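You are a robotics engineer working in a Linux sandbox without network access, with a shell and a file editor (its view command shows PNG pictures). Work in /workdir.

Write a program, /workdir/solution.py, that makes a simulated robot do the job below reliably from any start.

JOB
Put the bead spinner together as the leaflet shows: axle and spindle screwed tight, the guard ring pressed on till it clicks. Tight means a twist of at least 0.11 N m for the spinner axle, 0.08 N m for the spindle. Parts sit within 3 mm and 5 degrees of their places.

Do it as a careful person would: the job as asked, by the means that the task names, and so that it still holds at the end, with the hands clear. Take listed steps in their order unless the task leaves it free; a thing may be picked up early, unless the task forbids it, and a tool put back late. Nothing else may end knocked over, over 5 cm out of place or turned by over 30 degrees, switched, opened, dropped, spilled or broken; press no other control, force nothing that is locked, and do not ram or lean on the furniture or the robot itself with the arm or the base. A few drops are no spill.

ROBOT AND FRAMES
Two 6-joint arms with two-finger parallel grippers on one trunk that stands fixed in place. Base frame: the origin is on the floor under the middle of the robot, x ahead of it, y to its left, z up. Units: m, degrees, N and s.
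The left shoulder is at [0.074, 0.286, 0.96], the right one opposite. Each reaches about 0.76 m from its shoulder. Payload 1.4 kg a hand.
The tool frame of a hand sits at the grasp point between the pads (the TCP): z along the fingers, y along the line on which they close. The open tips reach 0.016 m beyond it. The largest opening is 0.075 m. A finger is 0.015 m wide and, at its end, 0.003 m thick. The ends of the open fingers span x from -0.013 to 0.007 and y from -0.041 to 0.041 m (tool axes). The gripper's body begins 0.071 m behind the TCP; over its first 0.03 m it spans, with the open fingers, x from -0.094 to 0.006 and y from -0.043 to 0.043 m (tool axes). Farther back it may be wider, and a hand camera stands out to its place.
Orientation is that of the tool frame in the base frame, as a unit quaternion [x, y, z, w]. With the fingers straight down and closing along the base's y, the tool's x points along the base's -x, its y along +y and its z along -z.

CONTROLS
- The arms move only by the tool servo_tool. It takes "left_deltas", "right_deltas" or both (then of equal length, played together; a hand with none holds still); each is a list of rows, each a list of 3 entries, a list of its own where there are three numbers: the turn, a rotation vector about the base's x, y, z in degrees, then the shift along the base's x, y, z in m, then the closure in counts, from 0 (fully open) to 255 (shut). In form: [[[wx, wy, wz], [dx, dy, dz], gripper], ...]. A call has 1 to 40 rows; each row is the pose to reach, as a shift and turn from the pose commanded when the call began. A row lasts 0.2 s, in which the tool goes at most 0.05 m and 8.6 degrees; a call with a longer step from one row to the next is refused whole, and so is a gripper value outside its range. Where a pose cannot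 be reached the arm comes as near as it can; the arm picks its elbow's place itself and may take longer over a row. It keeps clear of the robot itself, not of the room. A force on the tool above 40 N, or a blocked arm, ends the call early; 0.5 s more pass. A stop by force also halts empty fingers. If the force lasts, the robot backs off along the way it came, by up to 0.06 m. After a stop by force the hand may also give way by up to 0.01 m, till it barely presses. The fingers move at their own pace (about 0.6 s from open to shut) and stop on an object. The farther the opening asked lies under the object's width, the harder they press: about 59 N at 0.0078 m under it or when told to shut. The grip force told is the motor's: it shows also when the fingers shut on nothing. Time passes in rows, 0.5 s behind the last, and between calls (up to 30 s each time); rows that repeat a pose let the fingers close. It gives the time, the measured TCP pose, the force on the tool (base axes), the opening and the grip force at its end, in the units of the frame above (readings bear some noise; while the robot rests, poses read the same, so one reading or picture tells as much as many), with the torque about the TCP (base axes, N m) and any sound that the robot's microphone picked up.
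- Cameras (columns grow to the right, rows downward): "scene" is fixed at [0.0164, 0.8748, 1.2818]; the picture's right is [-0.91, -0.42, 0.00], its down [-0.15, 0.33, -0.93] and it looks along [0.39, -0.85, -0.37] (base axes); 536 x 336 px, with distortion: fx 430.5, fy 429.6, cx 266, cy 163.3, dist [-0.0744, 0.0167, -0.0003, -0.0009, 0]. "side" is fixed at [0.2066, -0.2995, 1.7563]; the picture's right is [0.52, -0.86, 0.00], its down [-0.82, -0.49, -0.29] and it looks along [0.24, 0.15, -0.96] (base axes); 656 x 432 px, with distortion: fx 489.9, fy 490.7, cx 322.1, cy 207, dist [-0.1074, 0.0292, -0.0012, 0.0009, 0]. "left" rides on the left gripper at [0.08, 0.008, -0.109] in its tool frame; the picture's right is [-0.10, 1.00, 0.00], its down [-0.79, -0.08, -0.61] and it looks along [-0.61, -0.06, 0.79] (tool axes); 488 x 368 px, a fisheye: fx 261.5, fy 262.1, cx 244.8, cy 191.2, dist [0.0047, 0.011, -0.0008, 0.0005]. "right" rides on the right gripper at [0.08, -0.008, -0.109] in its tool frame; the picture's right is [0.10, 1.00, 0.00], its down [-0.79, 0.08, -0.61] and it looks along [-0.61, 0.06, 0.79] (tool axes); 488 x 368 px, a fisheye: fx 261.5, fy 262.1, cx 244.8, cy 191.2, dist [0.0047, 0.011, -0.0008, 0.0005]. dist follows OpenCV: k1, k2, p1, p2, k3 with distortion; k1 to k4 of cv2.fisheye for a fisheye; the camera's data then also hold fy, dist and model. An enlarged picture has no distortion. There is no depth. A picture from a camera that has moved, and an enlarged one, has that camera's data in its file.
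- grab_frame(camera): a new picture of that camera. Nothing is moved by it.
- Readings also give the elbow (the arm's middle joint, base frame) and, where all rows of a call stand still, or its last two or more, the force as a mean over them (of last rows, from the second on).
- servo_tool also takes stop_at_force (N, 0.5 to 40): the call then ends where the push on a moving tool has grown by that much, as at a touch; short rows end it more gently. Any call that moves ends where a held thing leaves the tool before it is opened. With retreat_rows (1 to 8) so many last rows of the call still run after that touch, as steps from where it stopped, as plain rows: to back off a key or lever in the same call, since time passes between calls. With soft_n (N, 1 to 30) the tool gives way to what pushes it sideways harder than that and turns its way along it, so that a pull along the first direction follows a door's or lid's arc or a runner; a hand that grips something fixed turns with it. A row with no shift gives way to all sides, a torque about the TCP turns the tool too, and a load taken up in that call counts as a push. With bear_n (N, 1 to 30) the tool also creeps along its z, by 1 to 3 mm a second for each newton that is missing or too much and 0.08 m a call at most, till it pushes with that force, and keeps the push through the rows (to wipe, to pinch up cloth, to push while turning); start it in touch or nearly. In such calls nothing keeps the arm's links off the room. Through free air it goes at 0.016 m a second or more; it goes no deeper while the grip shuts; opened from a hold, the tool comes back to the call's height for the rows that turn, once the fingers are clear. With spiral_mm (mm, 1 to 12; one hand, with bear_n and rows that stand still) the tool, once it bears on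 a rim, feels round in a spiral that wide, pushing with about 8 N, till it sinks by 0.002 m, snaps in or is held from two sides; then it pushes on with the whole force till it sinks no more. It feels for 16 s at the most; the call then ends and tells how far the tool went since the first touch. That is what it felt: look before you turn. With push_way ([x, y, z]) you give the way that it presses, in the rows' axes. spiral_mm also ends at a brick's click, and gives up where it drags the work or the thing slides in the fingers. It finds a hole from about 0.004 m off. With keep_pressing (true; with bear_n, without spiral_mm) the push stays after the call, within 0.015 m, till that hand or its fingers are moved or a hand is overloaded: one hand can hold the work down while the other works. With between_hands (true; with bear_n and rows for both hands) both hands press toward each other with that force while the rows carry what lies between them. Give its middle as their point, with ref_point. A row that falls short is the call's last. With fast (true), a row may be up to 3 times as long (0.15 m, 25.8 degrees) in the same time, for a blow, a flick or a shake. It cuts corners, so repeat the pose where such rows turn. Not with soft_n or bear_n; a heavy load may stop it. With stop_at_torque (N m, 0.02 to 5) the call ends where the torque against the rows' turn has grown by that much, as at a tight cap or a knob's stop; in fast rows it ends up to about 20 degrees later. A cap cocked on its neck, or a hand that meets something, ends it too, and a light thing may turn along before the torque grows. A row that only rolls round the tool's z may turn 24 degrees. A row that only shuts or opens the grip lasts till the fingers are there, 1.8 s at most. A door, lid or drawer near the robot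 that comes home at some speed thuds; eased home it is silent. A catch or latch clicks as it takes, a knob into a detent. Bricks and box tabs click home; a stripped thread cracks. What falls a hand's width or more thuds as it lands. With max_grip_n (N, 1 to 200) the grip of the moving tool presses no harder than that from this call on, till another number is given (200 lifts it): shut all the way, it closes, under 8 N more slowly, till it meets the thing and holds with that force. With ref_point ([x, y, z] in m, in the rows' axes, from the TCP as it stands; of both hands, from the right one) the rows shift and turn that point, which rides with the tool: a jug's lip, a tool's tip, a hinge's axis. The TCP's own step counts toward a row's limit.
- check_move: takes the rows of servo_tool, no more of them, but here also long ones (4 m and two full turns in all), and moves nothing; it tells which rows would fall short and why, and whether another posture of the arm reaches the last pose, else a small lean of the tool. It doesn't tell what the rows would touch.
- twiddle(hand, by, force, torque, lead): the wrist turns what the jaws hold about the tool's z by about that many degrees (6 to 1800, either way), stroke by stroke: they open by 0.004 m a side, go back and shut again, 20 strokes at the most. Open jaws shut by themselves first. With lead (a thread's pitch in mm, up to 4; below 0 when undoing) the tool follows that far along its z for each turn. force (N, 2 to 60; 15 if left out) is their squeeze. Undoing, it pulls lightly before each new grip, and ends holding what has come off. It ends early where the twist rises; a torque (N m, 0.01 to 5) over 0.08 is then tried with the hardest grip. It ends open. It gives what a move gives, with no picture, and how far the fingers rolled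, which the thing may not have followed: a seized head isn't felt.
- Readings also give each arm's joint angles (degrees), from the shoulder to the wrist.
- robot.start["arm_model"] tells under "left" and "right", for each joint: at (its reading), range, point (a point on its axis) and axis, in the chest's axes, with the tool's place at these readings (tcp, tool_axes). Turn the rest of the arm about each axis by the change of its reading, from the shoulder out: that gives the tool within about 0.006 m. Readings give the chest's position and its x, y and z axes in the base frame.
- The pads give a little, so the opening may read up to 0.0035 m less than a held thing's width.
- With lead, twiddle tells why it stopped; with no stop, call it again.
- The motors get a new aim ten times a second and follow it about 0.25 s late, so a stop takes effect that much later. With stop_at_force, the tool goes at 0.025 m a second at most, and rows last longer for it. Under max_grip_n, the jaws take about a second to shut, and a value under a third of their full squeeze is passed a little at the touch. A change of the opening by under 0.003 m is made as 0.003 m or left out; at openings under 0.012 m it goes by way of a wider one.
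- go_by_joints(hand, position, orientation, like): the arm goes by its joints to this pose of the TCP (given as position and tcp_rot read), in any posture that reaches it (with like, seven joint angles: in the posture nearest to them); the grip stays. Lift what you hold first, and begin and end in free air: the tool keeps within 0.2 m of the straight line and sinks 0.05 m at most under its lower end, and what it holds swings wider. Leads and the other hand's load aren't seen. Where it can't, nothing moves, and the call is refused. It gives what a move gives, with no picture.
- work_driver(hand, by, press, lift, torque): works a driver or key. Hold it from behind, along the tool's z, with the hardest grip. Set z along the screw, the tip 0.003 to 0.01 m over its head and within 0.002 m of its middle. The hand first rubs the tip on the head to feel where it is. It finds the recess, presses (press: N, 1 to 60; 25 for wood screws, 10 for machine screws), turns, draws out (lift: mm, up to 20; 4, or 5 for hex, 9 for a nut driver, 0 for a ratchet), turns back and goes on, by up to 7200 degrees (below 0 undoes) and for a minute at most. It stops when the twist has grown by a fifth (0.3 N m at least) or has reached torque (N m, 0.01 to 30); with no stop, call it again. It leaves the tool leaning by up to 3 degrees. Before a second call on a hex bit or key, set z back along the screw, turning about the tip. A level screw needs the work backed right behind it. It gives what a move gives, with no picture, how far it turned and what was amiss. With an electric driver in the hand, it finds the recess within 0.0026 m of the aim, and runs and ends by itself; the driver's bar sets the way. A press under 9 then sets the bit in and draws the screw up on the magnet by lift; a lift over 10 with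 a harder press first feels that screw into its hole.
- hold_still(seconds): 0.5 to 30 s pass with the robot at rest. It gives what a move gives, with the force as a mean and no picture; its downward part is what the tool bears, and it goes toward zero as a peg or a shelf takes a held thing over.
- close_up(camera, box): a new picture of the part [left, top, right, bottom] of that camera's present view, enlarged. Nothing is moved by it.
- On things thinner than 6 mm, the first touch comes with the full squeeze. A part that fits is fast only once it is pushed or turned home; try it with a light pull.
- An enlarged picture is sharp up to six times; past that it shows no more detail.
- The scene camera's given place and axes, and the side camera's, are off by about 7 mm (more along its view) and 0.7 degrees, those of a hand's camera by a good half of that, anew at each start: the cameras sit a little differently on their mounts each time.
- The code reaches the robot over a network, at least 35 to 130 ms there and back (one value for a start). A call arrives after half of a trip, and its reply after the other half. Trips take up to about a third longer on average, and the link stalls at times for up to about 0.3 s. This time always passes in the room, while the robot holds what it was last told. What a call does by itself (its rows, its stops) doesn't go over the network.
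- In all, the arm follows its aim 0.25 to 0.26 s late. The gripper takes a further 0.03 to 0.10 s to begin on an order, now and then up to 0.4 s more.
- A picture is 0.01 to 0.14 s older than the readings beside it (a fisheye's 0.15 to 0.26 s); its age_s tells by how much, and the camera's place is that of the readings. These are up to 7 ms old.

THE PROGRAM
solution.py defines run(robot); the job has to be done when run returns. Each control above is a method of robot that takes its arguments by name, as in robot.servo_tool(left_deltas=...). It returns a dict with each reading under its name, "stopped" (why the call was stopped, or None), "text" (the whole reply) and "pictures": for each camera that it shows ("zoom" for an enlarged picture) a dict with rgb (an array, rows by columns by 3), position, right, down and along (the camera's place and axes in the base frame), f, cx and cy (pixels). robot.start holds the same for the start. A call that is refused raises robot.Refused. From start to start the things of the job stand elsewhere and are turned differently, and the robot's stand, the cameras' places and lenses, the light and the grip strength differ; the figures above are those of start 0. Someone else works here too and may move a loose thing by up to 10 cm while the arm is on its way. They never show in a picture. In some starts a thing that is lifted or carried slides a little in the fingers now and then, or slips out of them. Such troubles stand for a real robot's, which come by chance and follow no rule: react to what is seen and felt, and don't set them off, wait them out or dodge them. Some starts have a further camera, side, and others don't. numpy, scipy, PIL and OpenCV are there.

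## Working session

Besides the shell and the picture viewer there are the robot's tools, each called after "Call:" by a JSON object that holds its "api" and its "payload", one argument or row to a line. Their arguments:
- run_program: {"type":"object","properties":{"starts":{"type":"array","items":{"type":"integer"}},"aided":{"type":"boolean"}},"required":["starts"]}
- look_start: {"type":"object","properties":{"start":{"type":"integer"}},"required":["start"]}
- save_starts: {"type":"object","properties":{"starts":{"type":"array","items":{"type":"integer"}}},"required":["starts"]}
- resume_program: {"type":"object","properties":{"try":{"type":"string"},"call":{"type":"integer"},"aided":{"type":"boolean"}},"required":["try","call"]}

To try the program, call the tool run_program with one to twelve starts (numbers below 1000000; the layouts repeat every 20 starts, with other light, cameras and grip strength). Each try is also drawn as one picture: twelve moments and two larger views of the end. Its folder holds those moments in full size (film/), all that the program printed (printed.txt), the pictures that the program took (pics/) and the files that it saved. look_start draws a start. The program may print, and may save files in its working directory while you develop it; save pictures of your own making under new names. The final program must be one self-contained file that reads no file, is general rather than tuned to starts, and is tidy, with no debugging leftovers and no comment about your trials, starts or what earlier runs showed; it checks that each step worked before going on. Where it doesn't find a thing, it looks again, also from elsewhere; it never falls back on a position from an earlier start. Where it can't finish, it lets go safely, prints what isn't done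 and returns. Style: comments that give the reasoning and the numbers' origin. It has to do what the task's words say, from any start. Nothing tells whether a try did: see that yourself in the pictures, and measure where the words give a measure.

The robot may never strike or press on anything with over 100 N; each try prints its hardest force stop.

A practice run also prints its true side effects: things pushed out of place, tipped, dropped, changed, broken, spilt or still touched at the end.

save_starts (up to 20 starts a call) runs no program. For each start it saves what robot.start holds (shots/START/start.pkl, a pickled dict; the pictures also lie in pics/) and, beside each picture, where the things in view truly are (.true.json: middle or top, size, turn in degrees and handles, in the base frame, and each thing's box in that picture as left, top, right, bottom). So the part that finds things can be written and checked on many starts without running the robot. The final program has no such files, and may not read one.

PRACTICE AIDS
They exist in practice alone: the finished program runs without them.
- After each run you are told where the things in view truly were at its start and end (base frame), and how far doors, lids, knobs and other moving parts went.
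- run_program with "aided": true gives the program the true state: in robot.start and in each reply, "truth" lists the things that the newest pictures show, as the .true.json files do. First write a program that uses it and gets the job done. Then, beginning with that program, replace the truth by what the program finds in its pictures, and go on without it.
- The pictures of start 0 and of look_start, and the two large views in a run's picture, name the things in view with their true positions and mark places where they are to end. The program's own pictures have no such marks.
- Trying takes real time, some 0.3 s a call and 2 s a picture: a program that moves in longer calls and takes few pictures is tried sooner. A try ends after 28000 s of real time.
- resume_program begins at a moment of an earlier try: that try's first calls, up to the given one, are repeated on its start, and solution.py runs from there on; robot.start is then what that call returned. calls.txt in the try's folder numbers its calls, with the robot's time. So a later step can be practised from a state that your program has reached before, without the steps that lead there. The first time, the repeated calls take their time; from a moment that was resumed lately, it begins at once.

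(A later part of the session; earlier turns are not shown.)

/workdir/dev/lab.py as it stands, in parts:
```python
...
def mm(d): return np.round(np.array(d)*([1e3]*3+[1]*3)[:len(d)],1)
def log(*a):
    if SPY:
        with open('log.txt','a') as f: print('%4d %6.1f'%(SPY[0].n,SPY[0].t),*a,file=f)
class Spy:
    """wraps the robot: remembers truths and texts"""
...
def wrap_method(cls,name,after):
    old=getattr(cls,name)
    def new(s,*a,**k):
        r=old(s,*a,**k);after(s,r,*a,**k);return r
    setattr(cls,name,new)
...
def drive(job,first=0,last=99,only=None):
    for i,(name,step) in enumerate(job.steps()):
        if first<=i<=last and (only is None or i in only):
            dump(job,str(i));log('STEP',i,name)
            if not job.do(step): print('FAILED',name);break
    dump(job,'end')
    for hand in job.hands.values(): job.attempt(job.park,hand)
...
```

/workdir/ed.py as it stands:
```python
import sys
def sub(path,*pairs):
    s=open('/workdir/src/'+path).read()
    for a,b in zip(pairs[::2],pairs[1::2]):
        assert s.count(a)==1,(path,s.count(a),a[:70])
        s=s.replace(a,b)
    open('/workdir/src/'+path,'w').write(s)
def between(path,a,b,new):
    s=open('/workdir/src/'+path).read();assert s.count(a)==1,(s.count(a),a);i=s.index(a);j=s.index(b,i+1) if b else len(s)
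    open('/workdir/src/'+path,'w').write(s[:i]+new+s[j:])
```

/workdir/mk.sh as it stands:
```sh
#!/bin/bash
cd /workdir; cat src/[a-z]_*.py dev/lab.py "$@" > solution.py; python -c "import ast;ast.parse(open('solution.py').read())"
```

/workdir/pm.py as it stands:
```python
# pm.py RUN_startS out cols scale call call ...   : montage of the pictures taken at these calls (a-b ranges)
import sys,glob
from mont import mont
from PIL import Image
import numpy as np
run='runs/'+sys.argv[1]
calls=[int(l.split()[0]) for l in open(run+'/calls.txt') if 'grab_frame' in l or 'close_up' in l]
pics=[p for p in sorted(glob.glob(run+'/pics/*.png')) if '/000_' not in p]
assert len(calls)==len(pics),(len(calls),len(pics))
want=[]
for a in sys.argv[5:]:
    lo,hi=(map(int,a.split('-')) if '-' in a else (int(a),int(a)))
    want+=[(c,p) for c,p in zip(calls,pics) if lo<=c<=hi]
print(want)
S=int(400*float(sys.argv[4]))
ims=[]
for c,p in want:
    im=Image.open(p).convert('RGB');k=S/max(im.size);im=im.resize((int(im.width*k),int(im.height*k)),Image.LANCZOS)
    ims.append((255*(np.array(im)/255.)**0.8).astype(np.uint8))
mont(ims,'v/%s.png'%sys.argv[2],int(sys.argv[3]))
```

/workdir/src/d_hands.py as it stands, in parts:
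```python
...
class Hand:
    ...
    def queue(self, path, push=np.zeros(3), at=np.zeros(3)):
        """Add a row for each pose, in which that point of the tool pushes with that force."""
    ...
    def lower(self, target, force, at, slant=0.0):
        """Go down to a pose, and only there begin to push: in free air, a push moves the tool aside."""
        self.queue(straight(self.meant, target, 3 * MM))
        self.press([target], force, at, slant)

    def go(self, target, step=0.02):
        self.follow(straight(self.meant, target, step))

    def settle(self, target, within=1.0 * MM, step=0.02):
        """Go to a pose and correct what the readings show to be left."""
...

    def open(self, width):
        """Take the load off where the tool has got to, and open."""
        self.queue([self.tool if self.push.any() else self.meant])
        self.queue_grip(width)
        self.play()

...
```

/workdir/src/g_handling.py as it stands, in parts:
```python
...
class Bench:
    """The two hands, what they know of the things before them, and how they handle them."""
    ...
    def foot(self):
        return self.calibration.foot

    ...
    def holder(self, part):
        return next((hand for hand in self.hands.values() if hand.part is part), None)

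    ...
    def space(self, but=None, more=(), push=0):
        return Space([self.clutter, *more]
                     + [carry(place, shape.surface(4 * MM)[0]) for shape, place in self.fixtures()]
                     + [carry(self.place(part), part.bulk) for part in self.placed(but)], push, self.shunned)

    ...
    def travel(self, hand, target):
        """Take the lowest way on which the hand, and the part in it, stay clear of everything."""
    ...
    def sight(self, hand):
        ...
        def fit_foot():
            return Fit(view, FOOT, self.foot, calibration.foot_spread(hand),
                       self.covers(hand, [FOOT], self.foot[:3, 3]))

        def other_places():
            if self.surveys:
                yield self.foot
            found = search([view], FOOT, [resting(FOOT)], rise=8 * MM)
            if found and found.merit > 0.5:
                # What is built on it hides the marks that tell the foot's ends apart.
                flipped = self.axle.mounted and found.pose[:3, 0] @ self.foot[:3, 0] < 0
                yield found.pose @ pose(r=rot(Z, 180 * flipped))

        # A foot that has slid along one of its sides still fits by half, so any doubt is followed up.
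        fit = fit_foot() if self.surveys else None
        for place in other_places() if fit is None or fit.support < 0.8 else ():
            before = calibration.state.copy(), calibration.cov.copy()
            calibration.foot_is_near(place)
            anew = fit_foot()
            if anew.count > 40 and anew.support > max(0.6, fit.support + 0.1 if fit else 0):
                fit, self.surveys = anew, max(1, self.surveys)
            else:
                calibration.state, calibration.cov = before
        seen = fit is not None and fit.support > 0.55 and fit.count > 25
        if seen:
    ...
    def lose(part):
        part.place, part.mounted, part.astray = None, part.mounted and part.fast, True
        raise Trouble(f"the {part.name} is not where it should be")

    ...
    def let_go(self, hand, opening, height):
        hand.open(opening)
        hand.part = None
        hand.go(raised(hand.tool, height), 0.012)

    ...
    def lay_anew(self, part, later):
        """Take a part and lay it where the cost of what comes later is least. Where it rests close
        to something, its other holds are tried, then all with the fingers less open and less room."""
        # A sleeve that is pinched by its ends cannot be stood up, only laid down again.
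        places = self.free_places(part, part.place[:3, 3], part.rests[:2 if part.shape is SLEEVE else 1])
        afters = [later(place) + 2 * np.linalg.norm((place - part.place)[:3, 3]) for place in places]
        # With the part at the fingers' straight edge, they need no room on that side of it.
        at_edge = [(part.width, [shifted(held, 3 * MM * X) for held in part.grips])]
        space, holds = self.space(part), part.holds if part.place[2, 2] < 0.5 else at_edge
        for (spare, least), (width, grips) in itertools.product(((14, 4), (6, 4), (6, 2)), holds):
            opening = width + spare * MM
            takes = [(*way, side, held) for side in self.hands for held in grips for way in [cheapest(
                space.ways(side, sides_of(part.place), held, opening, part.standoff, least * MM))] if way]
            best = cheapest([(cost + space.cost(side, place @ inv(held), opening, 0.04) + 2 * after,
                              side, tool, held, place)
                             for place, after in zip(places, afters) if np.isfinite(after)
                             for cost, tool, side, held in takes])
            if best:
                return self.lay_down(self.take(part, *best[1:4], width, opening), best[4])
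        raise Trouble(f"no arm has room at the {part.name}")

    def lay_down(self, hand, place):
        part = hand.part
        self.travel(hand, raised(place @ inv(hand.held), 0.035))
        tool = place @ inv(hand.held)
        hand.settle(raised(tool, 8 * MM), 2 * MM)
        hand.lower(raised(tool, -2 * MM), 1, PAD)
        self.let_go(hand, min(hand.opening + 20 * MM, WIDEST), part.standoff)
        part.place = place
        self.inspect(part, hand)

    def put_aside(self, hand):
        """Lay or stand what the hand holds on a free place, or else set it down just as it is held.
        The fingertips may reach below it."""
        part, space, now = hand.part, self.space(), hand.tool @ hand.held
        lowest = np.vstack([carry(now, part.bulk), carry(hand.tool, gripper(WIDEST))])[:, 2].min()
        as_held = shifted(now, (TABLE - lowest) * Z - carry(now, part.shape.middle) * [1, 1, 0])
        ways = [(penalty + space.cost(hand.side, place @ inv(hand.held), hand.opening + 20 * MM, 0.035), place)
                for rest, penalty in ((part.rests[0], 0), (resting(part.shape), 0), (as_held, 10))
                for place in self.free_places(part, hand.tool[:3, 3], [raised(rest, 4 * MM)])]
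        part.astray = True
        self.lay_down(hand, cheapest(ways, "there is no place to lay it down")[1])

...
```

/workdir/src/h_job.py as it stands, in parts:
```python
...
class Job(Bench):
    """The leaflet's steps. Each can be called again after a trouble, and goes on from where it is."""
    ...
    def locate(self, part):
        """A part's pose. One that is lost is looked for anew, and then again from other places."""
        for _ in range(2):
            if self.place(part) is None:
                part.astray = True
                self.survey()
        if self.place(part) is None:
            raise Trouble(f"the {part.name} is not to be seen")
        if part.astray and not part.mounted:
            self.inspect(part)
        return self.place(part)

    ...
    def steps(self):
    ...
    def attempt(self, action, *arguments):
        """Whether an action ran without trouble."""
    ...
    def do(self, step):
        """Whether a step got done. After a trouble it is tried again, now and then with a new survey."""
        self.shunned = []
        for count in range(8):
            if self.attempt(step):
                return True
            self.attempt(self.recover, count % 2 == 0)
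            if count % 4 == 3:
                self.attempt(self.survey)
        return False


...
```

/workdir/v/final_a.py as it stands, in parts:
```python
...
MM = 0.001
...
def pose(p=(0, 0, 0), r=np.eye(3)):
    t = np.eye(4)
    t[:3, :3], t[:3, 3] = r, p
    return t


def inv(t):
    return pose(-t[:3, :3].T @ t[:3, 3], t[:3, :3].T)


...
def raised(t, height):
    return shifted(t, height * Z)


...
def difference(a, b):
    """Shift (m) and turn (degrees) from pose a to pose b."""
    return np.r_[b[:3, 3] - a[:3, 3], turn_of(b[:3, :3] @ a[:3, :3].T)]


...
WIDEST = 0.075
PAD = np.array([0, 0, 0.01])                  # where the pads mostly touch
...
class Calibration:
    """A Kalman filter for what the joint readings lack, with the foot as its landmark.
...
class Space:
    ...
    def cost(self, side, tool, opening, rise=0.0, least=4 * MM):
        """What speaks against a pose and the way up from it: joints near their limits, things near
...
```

```bash
cd /workdir; python - <<'E'
exec(open('/workdir/ed.py').read())
sub('g_handling.py',"""            if found and found.merit > 0.5:
                # What is built on it hides the marks that tell the foot's ends apart.
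""","""            # A corner of other wood can be half like the foot. So one that shows only in part, or is
            # farther off than things get moved, has to fit better.
            likely = found and found.count > 80 and np.linalg.norm((found.pose - self.foot)[:3, 3]) < 0.12
            if found and found.merit > (0.5 if likely else 0.63):
                # What is built on it hides the marks that tell the foot's ends apart.
""",
"""        # A foot that has slid along one of its sides still fits by half, so any doubt is followed up.
        fit = fit_foot() if self.surveys else None
        for place in other_places() if fit is None or fit.support < 0.8 else ():
""","""        # A foot that has slid along one of its sides still fits by half, so any doubt is followed up,
        # as long as the camera faces its place at all.
        fit = fit_foot() if self.surveys else None
        for place in other_places() if fit is None or fit.count and fit.support < 0.8 else ():
""",
"""        part = hand.part
        self.travel(hand, raised(place @ inv(hand.held), 0.035))
        tool = place @ inv(hand.held)
        hand.settle(raised(tool, 8 * MM), 2 * MM)
        hand.lower(raised(tool, -2 * MM), 1, PAD)
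        self.let_go(hand, min(hand.opening + 20 * MM, WIDEST), part.standoff)
        part.place = place
""","""        \"\"\"A part that has swung between the pads meets the table early, and falls over from there.\"\"\"
        part, tool = hand.part, place @ inv(hand.held)
        self.travel(hand, raised(tool, part.standoff))
        as_planned = hand.feel_down(raised(tool, 8 * MM))
        if as_planned:
            hand.settle(raised(tool, 8 * MM), 2 * MM)
            hand.lower(raised(tool, -2 * MM), 1, PAD)
        self.let_go(hand, min(hand.opening + 20 * MM, WIDEST), part.standoff)
        if not as_planned:
            self.lose(part)
        part.place = place
""",
"""place @ inv(held), opening, 0.04) + 2 * after,""","""place @ inv(held), opening, part.standoff) + 2 * after,""",
"""        ways = [(penalty + space.cost(hand.side, place @ inv(hand.held), hand.opening + 20 * MM, 0.035), place)
""","""        ways = [(penalty + space.cost(hand.side, place @ inv(hand.held), hand.opening + 20 * MM, part.standoff), place)
""")
sub('d_hands.py',"""    def open(self, width):
""","""    def feel_down(self, target):
        \"\"\"Go down to a pose in short steps. Whether it got there; if not, it rests on what held it up.\"\"\"
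        sag, drop = self.sag, (self.meant - target)[2, 3]
        for height in np.linspace(drop, 0, int(drop / 0.012) + 2)[1:]:
            self.go(raised(target, height), 6 * MM)
            if (self.tool - self.meant)[2, 3] > 7 * MM:
                self.sag = sag
                self.queue([self.tool])
                return False
        return True

    def open(self, width):
""")
sub('h_job.py',"""        for _ in range(2):
            if self.place(part) is None:
""","""        if self.holder(part):
            self.put_aside(self.holder(part))
        for _ in range(2):
            if self.place(part) is None:
""","""        \"\"\"A part's pose. One that is lost is looked for anew, and then again from other places.\"\"\"
""","""        \"\"\"A part's pose at rest. One that is lost is looked for anew, and then again from other places.\"\"\"
""","for count in range(8):\n            if self.attempt(step)","for count in range(12):\n            if self.attempt(step)")
E
awk 'length>120{print FILENAME": "FNR": "length}' src/*.py; python pm.py 063_start308 b 6 0.6 17-110 | cut -c1-100; cat runs/063_start308/printed.txt; cat dev/z1.py dev/z8.py
```

```text
[(18, 'runs/063_start308/pics/023_zoom.png'), (22, 'runs/063_start308/pics/028_zoom.png'), (24, 'run
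Trouble: the hand has no room to put the axle in
Trouble: the hand has no room to put the axle in
The bead spinner is put together.
def run(robot): drive(Job(Spy(robot)))

# drop tests: let parts fall on their way to the foot
def run(robot):
    r=Spy(robot);job=Job(r);seed=int(abs(r.start['pictures']['left']['rgb'].astype(int).sum()))%100000;rng=np.random.default_rng(seed)
    names=[p.name for p in job.parts]
    todo=set(rng.choice(names[1:4],1))|set(rng.choice(names[4:6],1))|set(rng.choice(names[6:8],1))
    if rng.random()<.5: todo|=set(rng.choice(names,1))
    log('TODROP',[str(t) for t in todo])
    follow,put_in=Hand.follow,Bench.put_in;armed=[False]
    def put(s,hand,*a):
        armed[0]=hand.part.name in todo;return put_in(s,hand,*a)
    def fol(s,path):
        if armed[0] and s.part:
            armed[0]=False;todo.discard(s.part.name);k=int(rng.uniform(0.1,0.85)*len(path))+1
            follow(s,path[:k]);where=mm(carry(s.tool@s.held,s.part.shape.middle));s.open(s.opening+0.006);s.queue([s.meant]*3);s.play();s.go(raised(s.meant,0.03));s.shut(30);s.picture()
            log('DROPPED',s.part.name,k,len(path),where,tell(TRUE[s.part.name]));raise Trouble('test drop')
        return follow(s,path)
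    Hand.follow,Bench.put_in=fol,put
    drive(job)
```

View /workdir/v/b.png

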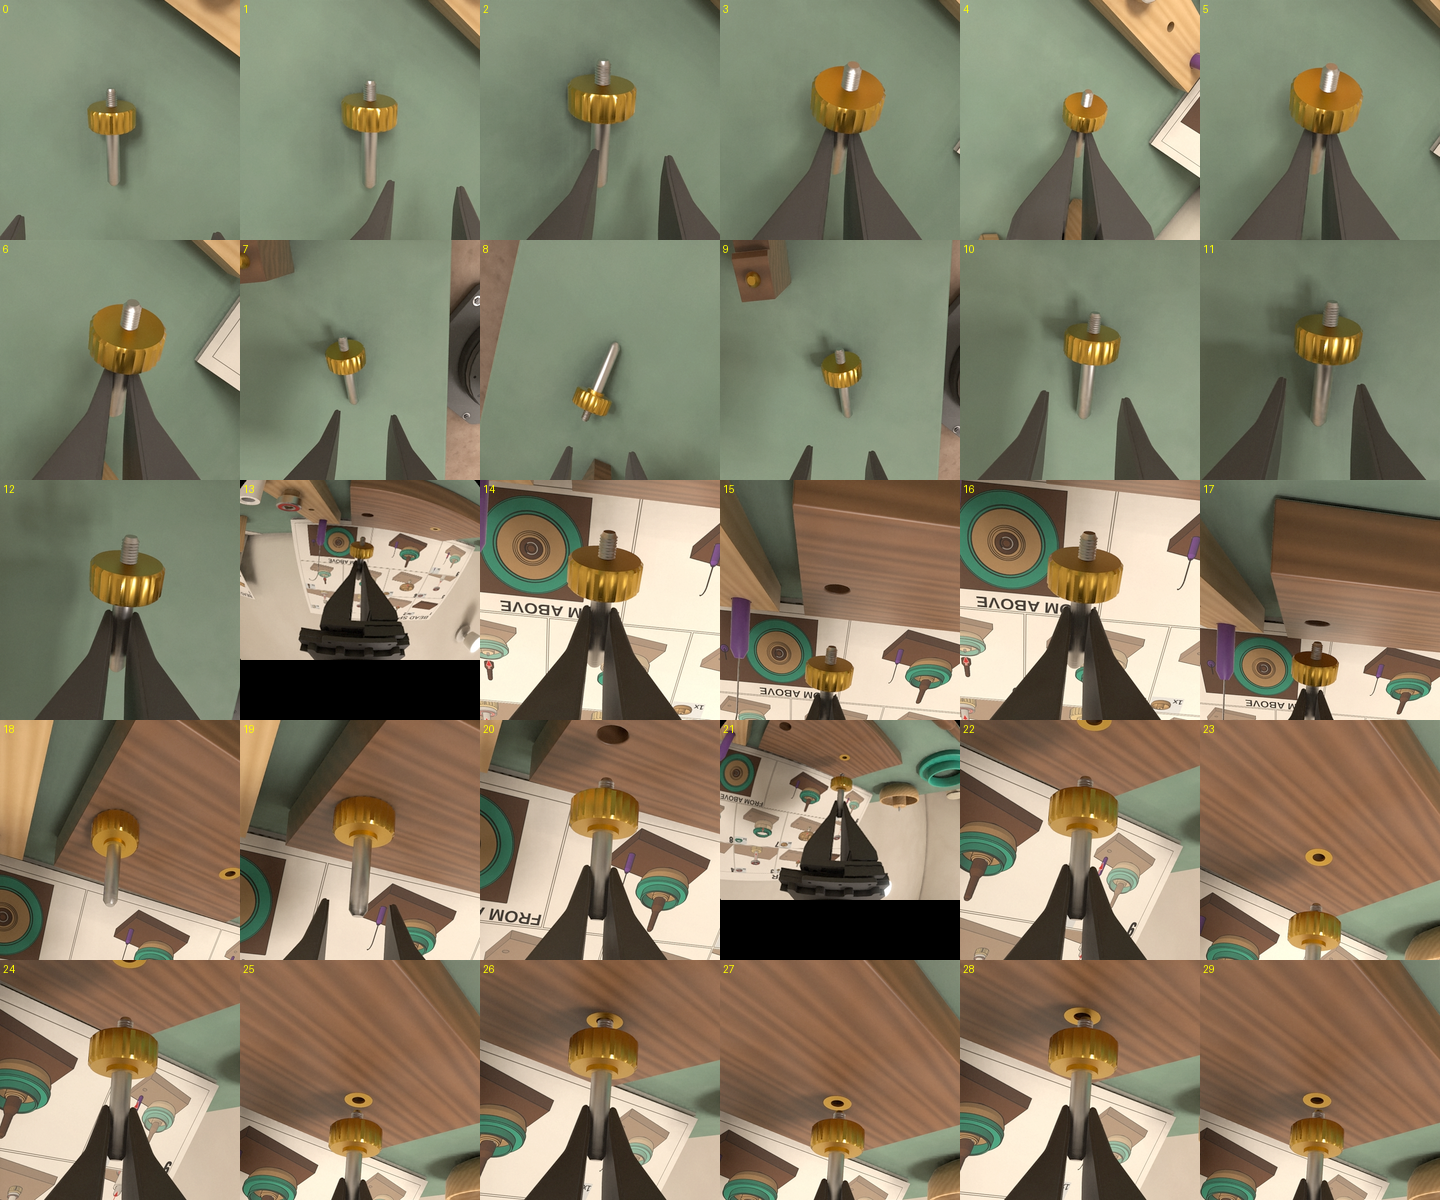

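```bash
cd /workdir; cat > dev/z10.py <<'E'

# normal job; the first lay-down of a spindle is aimed 30 mm too low, as if the part had swung
def run(robot):
    job=Job(Spy(robot));old=Bench.lay_down;done=[]
    def lay(s,hand,place):
        if not done and hand.part is s.spindle:
            done.append(1);log('FAKE SWING');place=raised(place,-0.03)
        return old(s,hand,place)
    Bench.lay_down=lay
    drive(job)
E
cat >> dev/lab.py <<'E'
wrap_method(Hand,'feel_down',lambda s,r,t:log('felt down',r,mm(difference(t,s.tool))[:3],s.reply[s.side+'_wrist_force']))
_near=Calibration.foot_is_near
def foot_is_near(s,place):
    d=np.linalg.norm((place-s.foot)[:2,3])
    if d>0.005 and s.foot[0,3]: log('FOOT CANDIDATE',mm(place[:2,3]),round(d,3))
    _near(s,place)
Calibration.foot_is_near=foot_is_near
E
./mk.sh dev/z10.py
```

```text
(no output)
```

Call:
{"api": "run_program", "payload": {
  "starts": [304,307,252,253,254,255,256,257,258,259,260,261],
  "aided": true
}}

```text
start 304: the program ran to its end; ended at 788 s after 388 calls; force stops 0; side effects: sp spindle on the floor; picture: runs/064_start304/film.png
truly, at the start (base frame, m): spinner foot middle [0.536, -0.102, 0.75], turned -92.0 degrees; ball bearing middle [0.512, -0.23, 0.768], turned 90.0 degrees; ball bearing middle [0.428, -0.23, 0.768], turned 90.0 degrees; spacer sleeve middle [0.47, -0.23, 0.773], turned 90.0 degrees; spinner bowl middle [0.567, 0.113, 0.77], turned 92.0 degrees; beading needle middle [0.599, -0.232, 0.796], turned 110.0 degrees; spinner axle middle [0.484, -0.325, 0.753], turned -15.0 degrees; guard ring middle [0.441, 0.07, 0.752], turned 86.0 degrees; spindle middle [0.388, -0.294, 0.75], turned 162.0 degrees; peg block middle [0.518, -0.23, 0.755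], turned -90.0 degrees; brake cheek middle [0.458, -0.465, 0.774], turned -93.0 degrees; plain cheek middle [0.528, -0.465, 0.771], turned -86.0 degrees; brake cheek middle [0.458, -0.545, 0.774], turned -87.0 degrees; coil bridge middle [0.603, -0.425, 0.779], turned 3.0 degrees; plain cheek middle [0.528, -0.545, 0.771], turned -94.0 degrees; coil bridge middle [0.603, -0.535, 0.779], turned -3.0 degrees
truly, at the end (base frame, m): spinner foot middle [0.533, -0.099, 0.75], turned -94.0 degrees; ball bearing middle [0.534, -0.076, 0.801], turned -179.0 degrees; ball bearing middle [0.534, -0.076, 0.778], turned 85.0 degrees; spacer sleeve middle [0.534, -0.076, 0.789], turned 16.0 degrees; spinner bowl middle [0.567, 0.113, 0.77], turned 92.0 degrees; beading needle middle [0.598, -0.232, 0.796], turned 102.0 degrees; spinner axle middle [0.534, -0.076, 0.779], turned 178.0 degrees; guard ring middle [0.441, 0.07, 0.752], turned 86.0 degrees; spindle middle [0.244, -0.328, 0.01], turned 119.0 degrees; brake cheek middle [0.458, -0.465, 0.774], turned -93.0 degrees; brake cheek middle [0.458, -0.545, 0.774], turned -87.0 degrees; plain cheek middle [0.528, -0.465, 0.771], turned -86.0 degrees; plain cheek middle [0.528, -0.545, 0.771], turned -94.0 degrees; seed bead dish middle [0.433, -0.67, 0.753], turned 90.0 degrees; peg block middle [0.517, -0.23, 0.755], turned -90.0 degrees; coil bridge middle [0.603, -0.425, 0.779], turned 3.0 degrees
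Trouble: stopped in row 3 (right hand): the held thing left the tool; the commanded pose is now the measured one
Trouble: no arm has room at the spindle
Trouble: the spindle is not where it should be
Trouble: the spindle is not where it should be
Trouble: no camera gets near enough
Trouble: no camera gets near enough
Trouble: no camera gets near enough
Trouble: no camera gets near enough
Trouble: the spindle is not where it should be
Trouble: the spindle is not where it should be
Trouble: the spindle is not where it should be
Trouble: the spindle is not where it should be
FAILED lay the spindle ready

start 307: the program ran to its end; ended at 1082 s after 564 calls; force stops 0; side effects: none; picture: runs/064_start307/film.png
truly, at the start (base frame, m): spinner foot middle [0.512, 0.094, 0.75], turned 95.0 degrees; ball bearing middle [0.437, -0.063, 0.768], turned 84.0 degrees; ball bearing middle [0.354, -0.054, 0.768], turned 84.0 degrees; spacer sleeve middle [0.395, -0.059, 0.773], turned 84.0 degrees; spinner bowl middle [0.518, 0.249, 0.77], turned 91.0 degrees; beading needle middle [0.524, -0.076, 0.796], turned 104.0 degrees; spinner axle middle [0.373, -0.147, 0.753], turned 137.0 degrees; guard ring middle [0.372, 0.268, 0.752], turned -113.0 degrees; spindle middle [0.365, 0.063, 0.75], turned 177.0 degrees; brake cheek middle [0.408, -0.395, 0.774], turned -87.0 degrees; seed bead dish middle [0.383, -0.52, 0.753], turned 90.0 degrees; brake cheek middle [0.408, -0.315, 0.774], turned -93.0 degrees; plain cheek middle [0.478, -0.395, 0.771], turned -94.0 degrees; plain cheek middle [0.478, -0.315, 0.771], turned -86.0 degrees; coil bridge middle [0.553, -0.385, 0.779], turned -3.0 degrees; coil bridge middle [0.553, -0.275, 0.779],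 turned 3.0 degrees
truly, at the end (base frame, m): spinner foot middle [0.51, 0.098, 0.75], turned 94.0 degrees; ball bearing middle [0.511, 0.074, 0.8], turned 16.0 degrees; ball bearing middle [0.511, 0.074, 0.778], turned -174.0 degrees; spacer sleeve middle [0.511, 0.074, 0.789], turned -174.0 degrees; spinner bowl middle [0.511, 0.075, 0.803], turned 5.0 degrees; beading needle middle [0.498, 0.16, 0.797], turned 94.0 degrees; spinner axle middle [0.511, 0.075, 0.779], turned -157.0 degrees; guard ring middle [0.511, 0.075, 0.814], turned 157.0 degrees; spindle middle [0.511, 0.075, 0.858], turned 77.0 degrees; brake cheek middle [0.408, -0.395, 0.774], turned -87.0 degrees; brake cheek middle [0.408, -0.315, 0.774], turned -93.0 degrees; seed bead dish middle [0.383, -0.52, 0.753], turned 90.0 degrees; plain cheek middle [0.478, -0.395, 0.771], turned -94.0 degrees; plain cheek middle [0.478, -0.315, 0.771], turned -86.0 degrees; coil bridge middle [0.553, -0.385, 0.779], turned -3.0 degrees; coil bridge middle [0.553, -0.275, 0.779], turned 3.0 degrees

start 252: the program ran to its end; ended at 1382 s after 680 calls; force stops 0; side effects: none; picture: runs/064_start252/film.png
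truly, at the start (base frame, m): spinner foot middle [0.568, 0.029, 0.75], turned -93.0 degrees; ball bearing middle [0.514, -0.125, 0.768], turned 90.0 degrees; ball bearing middle [0.43, -0.124, 0.768], turned 90.0 degrees; spacer sleeve middle [0.472, -0.125, 0.773], turned 90.0 degrees; spinner bowl middle [0.461, 0.235, 0.77], turned -180.0 degrees; beading needle middle [0.601, -0.128, 0.796], turned 110.0 degrees; spinner axle middle [0.48, -0.21, 0.753], turned 72.0 degrees; guard ring middle [0.423, 0.091, 0.752], turned -77.0 degrees; spindle middle [0.413, -0.042, 0.75], turned -162.0 degrees; brake cheek middle [0.458, -0.445, 0.774], turned -87.0 degrees; brake cheek middle [0.458, -0.365, 0.774], turned -93.0 degrees; seed bead dish middle [0.433, -0.57, 0.753], turned 90.0 degrees; plain cheek middle [0.528, -0.445, 0.771], turned -94.0 degrees; plain cheek middle [0.528, -0.365, 0.771], turned -86.0 degrees; coil bridge middle [0.603, -0.435, 0.779], turned -3.0 degrees; peg block middle [0.52, -0.125, 0.755], turned -90.0 degrees
truly, at the end (base frame, m): spinner foot middle [0.56, 0.037, 0.75], turned -99.0 degrees; ball bearing middle [0.563, 0.06, 0.8], turned 81.0 degrees; ball bearing middle [0.563, 0.06, 0.778], turned 126.0 degrees; spacer sleeve middle [0.563, 0.06, 0.789], turned 81.0 degrees; spinner bowl middle [0.563, 0.06, 0.803], turned 49.0 degrees; beading needle middle [0.557, -0.026, 0.797], turned -96.0 degrees; spinner axle middle [0.564, 0.06, 0.779], turned 165.0 degrees; guard ring middle [0.563, 0.06, 0.814], turned 163.0 degrees; spindle middle [0.563, 0.06, 0.858], turned 173.0 degrees; brake cheek middle [0.458, -0.445, 0.774], turned -87.0 degrees; brake cheek middle [0.458, -0.365, 0.774], turned -93.0 degrees; seed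 bead dish middle [0.433, -0.57, 0.753], turned 90.0 degrees; plain cheek middle [0.528, -0.445, 0.771], turned -94.0 degrees; plain cheek middle [0.528, -0.365, 0.771], turned -86.0 degrees; coil bridge middle [0.603, -0.435, 0.779], turned -3.0 degrees; coil bridge middle [0.603, -0.325, 0.779], turned 3.0 degrees
Trouble: the needle's hook does not stay as the leaflet shows it

start 253: the program ran to its end; ended at 1230 s after 635 calls; force stops 0; side effects: none; picture: runs/064_start253/film.png
truly, at the start (base frame, m): spinner foot middle [0.513, -0.073, 0.75], turned -90.0 degrees; ball bearing middle [0.439, -0.205, 0.768], turned 84.0 degrees; ball bearing middle [0.356, -0.197, 0.768], turned 84.0 degrees; spacer sleeve middle [0.398, -0.201, 0.773], turned 84.0 degrees; spinner bowl middle [0.519, 0.103, 0.77], turned 96.0 degrees; beading needle middle [0.526, -0.217, 0.796], turned 104.0 degrees; spinner axle middle [0.481, -0.29, 0.753], turned -160.0 degrees; guard ring middle [0.387, 0.066, 0.752], turned 90.0 degrees; spindle middle [0.381, -0.051, 0.75], turned -176.0 degrees; peg block middle [0.445, -0.206, 0.755], turned -96.0 degrees; brake cheek middle [0.408, -0.465, 0.774], turned -93.0 degrees; plain cheek middle [0.478, -0.465, 0.771], turned -86.0 degrees; coil bridge middle [0.553, -0.425, 0.779], turned 3.0 degrees; brake cheek middle [0.408, -0.545, 0.774], turned -87.0 degrees; plain cheek middle [0.478, -0.545, 0.771], turned -94.0 degrees; leaflet middle [0.692, -0.091, 0.873], turned -90.0 degrees
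truly, at the end (base frame, m): spinner foot middle [0.509, -0.067, 0.75], turned -93.0 degrees; ball bearing middle [0.51, -0.044, 0.8], turned -168.0 degrees; ball bearing middle [0.51, -0.044, 0.778], turned 58.0 degrees; spacer sleeve middle [0.51, -0.044, 0.789], turned -33.0 degrees; spinner bowl middle [0.51, -0.044, 0.803], turned 99.0 degrees; beading needle middle [0.513, -0.131, 0.797], turned -95.0 degrees; spinner axle middle [0.51, -0.044, 0.779], turned -140.0 degrees; guard ring middle [0.51, -0.044, 0.814], turned 73.0 degrees; spindle middle [0.51, -0.044, 0.858], turned 122.0 degrees; brake cheek middle [0.408, -0.465, 0.774], turned -93.0 degrees; brake cheek middle [0.408, -0.545, 0.774], turned -87.0 degrees; plain cheek middle [0.478, -0.465, 0.771], turned -86.0 degrees; plain cheek middle [0.478, -0.545, 0.771], turned -94.0 degrees; seed bead dish middle [0.383, -0.67, 0.753], turned 90.0 degrees; peg block middle [0.446, -0.208, 0.755], turned -97.0 degrees; coil bridge middle [0.553, -0.425, 0.779], turned 3.0 degrees
Trouble: the spindle is not where it should be

start 254: the program ran to its end; ended at 1121 s after 568 calls; force stops 0; side effects: none; picture: runs/064_start254/film.png
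truly, at the start (base frame, m): spinner foot middle [0.514, -0.091, 0.75], turned -92.0 degrees; ball bearing middle [0.456, -0.277, 0.768], turned 86.0 degrees; ball bearing middle [0.372, -0.272, 0.768], turned 86.0 degrees; spacer sleeve middle [0.414, -0.274, 0.773], turned 86.0 degrees; spinner bowl middle [0.525, 0.126, 0.77], turned 86.0 degrees; beading needle middle [0.543, -0.285, 0.796], turned 106.0 degrees; spinner axle middle [0.364, -0.023, 0.753], turned 105.0 degrees; guard ring middle [0.385, 0.099, 0.752], turned -104.0 degrees; spindle middle [0.393, -0.138, 0.75], turned -78.0 degrees; peg block middle [0.462, -0.278, 0.755], turned -94.0 degrees; brake cheek middle [0.408, -0.465, 0.774], turned -93.0 degrees; plain cheek middle [0.478, -0.465, 0.771], turned -86.0 degrees; coil bridge middle [0.553, -0.425, 0.779], turned 3.0 degrees; brake cheek middle [0.408, -0.545, 0.774], turned -87.0 degrees; leaflet middle [0.692, -0.077, 0.873], turned -89.0 degrees; plain cheek middle [0.478, -0.545, 0.771], turned -94.0 degrees
truly, at the end (base frame, m): spinner foot middle [0.508, -0.085, 0.75], turned -94.0 degrees; ball bearing middle [0.51, -0.062, 0.8], turned -144.0 degrees; spacer sleeve middle [0.51, -0.062, 0.789], turned 37.0 degrees; spinner bowl middle [0.51, -0.062, 0.803], turned 80.0 degrees; beading needle middle [0.511, -0.149, 0.797], turned -96.0 degrees; spinner axle middle [0.51, -0.062, 0.779], turned -158.0 degrees; guard ring middle [0.51, -0.062, 0.814], turned -123.0 degrees; spindle middle [0.51, -0.062, 0.858], turned -178.0 degrees; brake cheek middle [0.408, -0.465, 0.774], turned -93.0 degrees; brake cheek middle [0.408, -0.545, 0.774], turned -87.0 degrees; plain cheek middle [0.478, -0.465, 0.771], turned -86.0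 degrees; plain cheek middle [0.478, -0.545, 0.771], turned -94.0 degrees; peg block middle [0.464, -0.276, 0.755], turned -94.0 degrees; seed bead dish middle [0.383, -0.67, 0.753], turned 90.0 degrees; coil bridge middle [0.553, -0.425, 0.779], turned 3.0 degrees; coil bridge middle [0.553, -0.535, 0.779], turned -3.0 degrees
Trouble: the spindle is not where it should be

start 255: the program ran to its end; ended at 1179 s after 614 calls; force stops 0; side effects: none; picture: runs/064_start255/film.png
truly, at the start (base frame, m): spinner foot middle [0.556, -0.039, 0.75], turned -87.0 degrees; ball bearing middle [0.49, -0.178, 0.768], turned 85.0 degrees; ball bearing middle [0.407, -0.17, 0.768], turned 85.0 degrees; spacer sleeve middle [0.448, -0.174, 0.773], turned 85.0 degrees; spinner bowl middle [0.562, 0.131, 0.77], turned 91.0 degrees; beading needle middle [0.577, -0.188, 0.796], turned 105.0 degrees; spinner axle middle [0.411, -0.084, 0.753], turned 62.0 degrees; guard ring middle [0.418, 0.151, 0.752], turned 127.0 degrees; spindle middle [0.411, 0.015, 0.75], turned 110.0 degrees; peg block middle [0.496, -0.178, 0.755], turned -95.0 degrees; brake cheek middle [0.458, -0.415, 0.774], turned -93.0 degrees; plain cheek middle [0.528, -0.415, 0.771], turned -86.0 degrees; coil bridge middle [0.603, -0.375, 0.779], turned 3.0 degrees; brake cheek middle [0.458, -0.495, 0.774], turned -87.0 degrees
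truly, at the end (base frame, m): spinner foot middle [0.549, -0.043, 0.75], turned -89.0 degrees; ball bearing middle [0.549, -0.02, 0.8], turned 174.0 degrees; ball bearing middle [0.549, -0.02, 0.778], turned -68.0 degrees; spacer sleeve middle [0.549, -0.02, 0.789], turned -68.0 degrees; spinner bowl middle [0.549, -0.019, 0.803], turned 95.0 degrees; beading needle middle [0.558, -0.106, 0.797], turned -93.0 degrees; spinner axle middle [0.549, -0.02, 0.779], turned -168.0 degrees; guard ring middle [0.549, -0.019, 0.814], turned 92.0 degrees; spindle middle [0.549, -0.019, 0.858], turned -140.0 degrees; brake cheek middle [0.458, -0.415, 0.774], turned -93.0 degrees; brake cheek middle [0.458, -0.495, 0.774], turned -87.0 degrees; plain cheek middle [0.528, -0.415, 0.771], turned -86.0 degrees; seed bead dish middle [0.433, -0.62, 0.753], turned 90.0 degrees; plain cheek middle [0.528, -0.495, 0.771], turned -94.0 degrees; peg block middle [0.498, -0.179, 0.755], turned -95.0 degrees; coil bridge middle [0.603, -0.375, 0.779], turned 3.0 degrees
Trouble: the spindle is not where it should be
Trouble: stopped in row 2 (right hand): the arm was blocked (hand on something outside); the commanded pose is now the measured one
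Trouble: the guard ring did not click
Trouble: the spindle is not where it should be

start 256: the program ran to its end; ended at 1327 s after 682 calls; force stops 0; side effects: none; picture: runs/064_start256/film.png
truly, at the start (base frame, m): spinner foot middle [0.419, 0.041, 0.75], turned -90.0 degrees; ball bearing middle [0.367, -0.168, 0.768], turned 76.0 degrees; ball bearing middle [0.286, -0.148, 0.768], turned 76.0 degrees; spacer sleeve middle [0.327, -0.158, 0.773], turned 76.0 degrees; spinner bowl middle [0.42, 0.214, 0.77], turned 91.0 degrees; beading needle middle [0.452, -0.191, 0.796], turned 96.0 degrees; spinner axle middle [0.256, -0.023, 0.753], turned -172.0 degrees; guard ring middle [0.262, 0.081, 0.752], turned 101.0 degrees; spindle middle [0.304, 0.217, 0.75], turned -172.0 degrees; peg block middle [0.373, -0.169, 0.755], turned -104.0 degrees; coil bridge middle [0.453, -0.325, 0.779], turned 3.0 degrees; brake cheek middle [0.308, -0.365, 0.774], turned -93.0 degrees; leaflet middle [0.599, 0.064, 0.873], turned -91.0 degrees; plain cheek middle [0.378, -0.365, 0.771], turned -86.0 degrees; brake cheek middle [0.308, -0.445, 0.774], turned -87.0 degrees; plain cheek middle [0.378, -0.445, 0.771], turned -94.0 degrees
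truly, at the end (base frame, m): spinner foot middle [0.415, 0.048, 0.75], turned -94.0 degrees; ball bearing middle [0.417, 0.071, 0.8], turned 68.0 degrees; ball bearing middle [0.416, 0.071, 0.778], turned 65.0 degrees; spacer sleeve middle [0.416, 0.071, 0.789], turned 22.0 degrees; spinner bowl middle [0.417, 0.071, 0.803], turned -27.0 degrees; beading needle middle [0.418, -0.015, 0.797], turned -91.0 degrees; spinner axle middle [0.416, 0.071, 0.779], turned -177.0 degrees; guard ring middle [0.417, 0.071, 0.814], turned 41.0 degrees; spindle middle [0.416, 0.071, 0.858], turned 2.0 degrees; brake cheek middle [0.308, -0.445, 0.774], turned -87.0 degrees; brake cheek middle [0.308, -0.365, 0.774], turned -93.0 degrees; plain cheek middle [0.378, -0.445, 0.771], turned -94.0 degrees; plain cheek middle [0.378, -0.365, 0.771], turned -86.0 degrees; seed bead dish middle [0.283, -0.57, 0.753], turned 90.0 degrees; coil bridge middle [0.453, -0.435, 0.779], turned -3.0 degrees; coil bridge middle [0.453, -0.325, 0.779], turned 3.0 degrees
Trouble: the spindle is not where it should be
Trouble: stopped in row 4 (left hand): the held thing left the tool; the commanded pose is now the measured one

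start 257: the program ran to its end; ended at 1102 s after 566 calls; force stops 0; side effects: none; picture: runs/064_start257/film.png
truly, at the start (base frame, m): spinner foot middle [0.554, -0.022, 0.75], turned -91.0 degrees; ball bearing middle [0.512, -0.18, 0.768], turned 90.0 degrees; ball bearing middle [0.428, -0.18, 0.768], turned 90.0 degrees; spacer sleeve middle [0.47, -0.18, 0.773], turned 90.0 degrees; spinner bowl middle [0.583, 0.138, 0.77], turned 93.0 degrees; beading needle middle [0.599, -0.182, 0.796], turned 110.0 degrees; spinner axle middle [0.488, -0.278, 0.753], turned 70.0 degrees; guard ring middle [0.413, 0.055, 0.752], turned 11.0 degrees; spindle middle [0.498, 0.22, 0.75], turned 101.0 degrees; brake cheek middle [0.458, -0.495, 0.774], turned -87.0 degrees; brake cheek middle [0.458, -0.415, 0.774], turned -93.0 degrees; seed bead dish middle [0.433, -0.62, 0.753], turned 90.0 degrees; plain cheek middle [0.528, -0.495, 0.771], turned -94.0 degrees; plain cheek middle [0.528, -0.415, 0.771], turned -86.0 degrees; coil bridge middle [0.603, -0.485, 0.779], turned -3.0 degrees; coil bridge middle [0.603, -0.375, 0.779], turned 3.0 degrees
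truly, at the end (base frame, m): spinner foot middle [0.548, -0.022, 0.75], turned -91.0 degrees; ball bearing middle [0.548, 0.002, 0.8], turned 159.0 degrees; ball bearing middle [0.548, 0.001, 0.778], turned -155.0 degrees; spacer sleeve middle [0.548, 0.001, 0.789], turned -110.0 degrees; spinner bowl middle [0.548, 0.001, 0.803], turned 74.0 degrees; beading needle middle [0.554, -0.085, 0.797], turned -91.0 degrees; spinner axle middle [0.549, 0.001, 0.779], turned -161.0 degrees; guard ring middle [0.548, 0.001, 0.814], turned -50.0 degrees; spindle middle [0.548, 0.001, 0.858], turned 112.0 degrees; brake cheek middle [0.458, -0.415, 0.774], turned -93.0 degrees; brake cheek middle [0.458, -0.495, 0.774], turned -87.0 degrees; plain cheek middle [0.528, -0.415, 0.771], turned -86.0 degrees; seed bead dish middle [0.433, -0.62, 0.753], turned 90.0 degrees; plain cheek middle [0.528, -0.495, 0.771], turned -94.0 degrees; coil bridge middle [0.603, -0.375, 0.779], turned 3.0 degrees; coil bridge middle [0.603, -0.485, 0.779], turned -3.0 degrees

start 258: the program ran to its end; ended at 1286 s after 628 calls; force stops 0; side effects: none; picture: runs/064_start258/film.png
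truly, at the start (base frame, m): spinner foot middle [0.476, 0.051, 0.75], turned -90.0 degrees; ball bearing middle [0.397, -0.133, 0.768], turned 82.0 degrees; ball bearing middle [0.314, -0.121, 0.768], turned 82.0 degrees; spacer sleeve middle [0.355, -0.127, 0.773], turned 82.0 degrees; spinner bowl middle [0.468, 0.225, 0.77], turned 106.0 degrees; beading needle middle [0.483, -0.147, 0.796], turned 102.0 degrees; spinner axle middle [0.393, -0.224, 0.753], turned -44.0 degrees; guard ring middle [0.335, 0.122, 0.752], turned 178.0 degrees; spindle middle [0.353, 0.008, 0.75], turned 82.0 degrees; peg block middle [0.403, -0.133, 0.755], turned -98.0 degrees; brake cheek middle [0.358, -0.365, 0.774], turned -93.0 degrees; plain cheek middle [0.428, -0.365, 0.771], turned -86.0 degrees; coil bridge middle [0.503, -0.325, 0.779], turned 3.0 degrees; leaflet middle [0.649, 0.037, 0.873], turned -89.0 degrees; brake cheek middle [0.358, -0.445, 0.774], turned -87.0 degrees; plain cheek middle [0.428, -0.445, 0.771], turned -94.0 degrees
truly, at the end (base frame, m): spinner foot middle [0.472, 0.057, 0.75], turned -93.0 degrees; ball bearing middle [0.474, 0.08, 0.8], turned 80.0 degrees; ball bearing middle [0.474, 0.08, 0.778], turned -103.0 degrees; spinner bowl middle [0.473, 0.08, 0.803], turned 43.0 degrees; beading needle middle [0.476, -0.005, 0.797], turned -88.0 degrees; spinner axle middle [0.473, 0.08, 0.779], turned -120.0 degrees; guard ring middle [0.473, 0.08, 0.814], turned -130.0 degrees; spindle middle [0.473, 0.08, 0.858], turned -143.0 degrees; brake cheek middle [0.358, -0.445, 0.774], turned -87.0 degrees; brake cheek middle [0.358, -0.365, 0.774], turned -93.0 degrees; plain cheek middle [0.428, -0.445, 0.771], turned -94.0 degrees; plain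 cheek middle [0.428, -0.365, 0.771], turned -86.0 degrees; seed bead dish middle [0.333, -0.57, 0.753], turned 90.0 degrees; coil bridge middle [0.503, -0.435, 0.779], turned -3.0 degrees; coil bridge middle [0.503, -0.325, 0.779], turned 3.0 degrees; peg block middle [0.403, -0.134, 0.755], turned -99.0 degrees
Trouble: the spindle is not where it should be

start 259: the program ran to its end; ended at 1034 s after 534 calls; force stops 0; side effects: none; picture: runs/064_start259/film.png
truly, at the start (base frame, m): spinner foot middle [0.567, -0.106, 0.75], turned -93.0 degrees; ball bearing middle [0.513, -0.25, 0.768], turned 87.0 degrees; ball bearing middle [0.429, -0.246, 0.768], turned 87.0 degrees; spacer sleeve middle [0.471, -0.248, 0.773], turned 87.0 degrees; spinner bowl middle [0.566, 0.077, 0.77], turned 71.0 degrees; beading needle middle [0.6, -0.256, 0.796], turned 107.0 degrees; spinner axle middle [0.389, -0.361, 0.753], turned -103.0 degrees; guard ring middle [0.422, 0.098, 0.752], turned -84.0 degrees; spindle middle [0.429, -0.046, 0.75], turned 139.0 degrees; peg block middle [0.519, -0.25, 0.755], turned -93.0 degrees; brake cheek middle [0.458, -0.465, 0.774], turned -93.0 degrees; plain cheek middle [0.528, -0.465, 0.771], turned -86.0 degrees; coil bridge middle [0.603, -0.425, 0.779], turned 3.0 degrees; brake cheek middle [0.458, -0.545, 0.774], turned -87.0 degrees; plain cheek middle [0.528, -0.545, 0.771], turned -94.0 degrees
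truly, at the end (base frame, m): spinner foot middle [0.556, -0.105, 0.75], turned -98.0 degrees; ball bearing middle [0.56, -0.082, 0.8], turned 99.0 degrees; ball bearing middle [0.56, -0.082, 0.778], turned 10.0 degrees; spacer sleeve middle [0.56, -0.082, 0.789], turned -125.0 degrees; spinner bowl middle [0.56, -0.082, 0.803], turned 11.0 degrees; beading needle middle [0.554, -0.169, 0.797], turned -98.0 degrees; spinner axle middle [0.56, -0.082, 0.779], turned -159.0 degrees; guard ring middle [0.56, -0.083, 0.814], turned -137.0 degrees; spindle middle [0.56, -0.083, 0.858], turned 77.0 degrees; brake cheek middle [0.458, -0.465, 0.774], turned -93.0 degrees; brake cheek middle [0.458, -0.545, 0.774], turned -87.0 degrees; plain cheek middle [0.528, -0.465, 0.771], turned -86.0 degrees; plain cheek middle [0.528, -0.545, 0.771], turned -94.0 degrees; seed bead dish middle [0.433, -0.67, 0.753], turned 90.0 degrees; peg block middle [0.517, -0.249, 0.755], turned -93.0 degrees; coil bridge middle [0.603, -0.425, 0.779], turned 3.0 degrees

start 260: the program ran to its end; ended at 1001 s after 508 calls; force stops 0; side effects: none; picture: runs/064_start260/film.png
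truly, at the start (base frame, m): spinner foot middle [0.55, -0.082, 0.75], turned -90.0 degrees; ball bearing middle [0.482, -0.247, 0.768], turned 85.0 degrees; ball bearing middle [0.398, -0.24, 0.768], turned 85.0 degrees; spacer sleeve middle [0.44, -0.244, 0.773], turned 85.0 degrees; spinner bowl middle [0.546, 0.103, 0.77], turned 86.0 degrees; beading needle middle [0.569, -0.257, 0.796], turned 105.0 degrees; spinner axle middle [0.556, -0.364, 0.753], turned 120.0 degrees; guard ring middle [0.397, 0.102, 0.752], turned 81.0 degrees; spindle middle [0.393, -0.148, 0.75], turned 144.0 degrees; peg block middle [0.488, -0.248, 0.755], turned -95.0 degrees; brake cheek middle [0.458, -0.465, 0.774], turned -93.0 degrees; plain cheek middle [0.528, -0.465, 0.771], turned -86.0 degrees; brake cheek middle [0.458, -0.545, 0.774], turned -87.0 degrees; coil bridge middle [0.603, -0.425, 0.779], turned 3.0 degrees; plain cheek middle [0.528, -0.545, 0.771], turned -94.0 degrees
truly, at the end (base frame, m): spinner foot middle [0.546, -0.073, 0.75], turned -91.0 degrees; ball bearing middle [0.547, -0.05, 0.8], turned 62.0 degrees; ball bearing middle [0.547, -0.05, 0.778], turned -161.0 degrees; spacer sleeve middle [0.547, -0.05, 0.789], turned -161.0 degrees; spinner bowl middle [0.547, -0.05, 0.803], turned 35.0 degrees; beading needle middle [0.551, -0.137, 0.797], turned -91.0 degrees; spinner axle middle [0.547, -0.05, 0.779], turned -158.0 degrees; guard ring middle [0.547, -0.05, 0.814], turned -16.0 degrees; spindle middle [0.547, -0.051, 0.858], turned 169.0 degrees; brake cheek middle [0.458, -0.465, 0.774], turned -93.0 degrees; brake cheek middle [0.458, -0.545, 0.774], turned -87.0 degrees; plain cheek middle [0.528, -0.465, 0.771], turned -86.0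 degrees; peg block middle [0.487, -0.248, 0.755], turned -95.0 degrees; plain cheek middle [0.528, -0.545, 0.771], turned -94.0 degrees; seed bead dish middle [0.433, -0.67, 0.753], turned 90.0 degrees; coil bridge middle [0.603, -0.425, 0.779], turned 3.0 degrees

start 261: the program ran to its end; ended at 1280 s after 659 calls; force stops 0; side effects: none; picture: runs/064_start261/film.png
truly, at the start (base frame, m): spinner foot middle [0.51, -0.037, 0.75], turned -86.0 degrees; ball bearing middle [0.461, -0.223, 0.768], turned 81.0 degrees; ball bearing middle [0.378, -0.21, 0.768], turned 81.0 degrees; spacer sleeve middle [0.419, -0.217, 0.773], turned 81.0 degrees; spinner bowl middle [0.519, 0.177, 0.77], turned 93.0 degrees; beading needle middle [0.547, -0.238, 0.796], turned 101.0 degrees; spinner axle middle [0.395, 0.003, 0.753], turned 45.0 degrees; guard ring middle [0.392, 0.118, 0.752], turned 91.0 degrees; spindle middle [0.367, -0.086, 0.75], turned -91.0 degrees; peg block middle [0.467, -0.224, 0.755], turned -99.0 degrees; brake cheek middle [0.408, -0.415, 0.774], turned -93.0 degrees; plain cheek middle [0.478, -0.415, 0.771], turned -86.0 degrees; coil bridge middle [0.553, -0.375, 0.779], turned 3.0 degrees; brake cheek middle [0.408, -0.495, 0.774], turned -87.0 degrees; plain cheek middle [0.478, -0.495, 0.771], turned -94.0 degrees; leaflet middle [0.696, -0.055, 0.873], turned -89.0 degrees
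truly, at the end (base frame, m): spinner foot middle [0.503, -0.031, 0.75], turned -89.0 degrees; ball bearing middle [0.503, -0.009, 0.8], turned 144.0 degrees; ball bearing middle [0.503, -0.008, 0.778], turned -73.0 degrees; spacer sleeve middle [0.503, -0.009, 0.789], turned 57.0 degrees; spinner bowl middle [0.503, -0.008, 0.803], turned 65.0 degrees; beading needle middle [0.512, -0.094, 0.797], turned -89.0 degrees; spinner axle middle [0.503, -0.008, 0.779], turned 167.0 degrees; guard ring middle [0.503, -0.008, 0.814], turned 31.0 degrees; spindle middle [0.503, -0.008, 0.858], turned 154.0 degrees; brake cheek middle [0.408, -0.415, 0.774], turned -93.0 degrees; brake cheek middle [0.408, -0.495, 0.774], turned -87.0 degrees; plain cheek middle [0.478, -0.415, 0.771], turned -86.0 degrees; plain cheek middle [0.478, -0.495, 0.771], turned -94.0 degrees; seed bead dish middle [0.383, -0.62, 0.753], turned 90.0 degrees; peg block middle [0.463, -0.225, 0.755], turned -100.0 degrees; coil bridge middle [0.553, -0.375, 0.779], turned 3.0 degrees
Trouble: the needle is not where it should be
```

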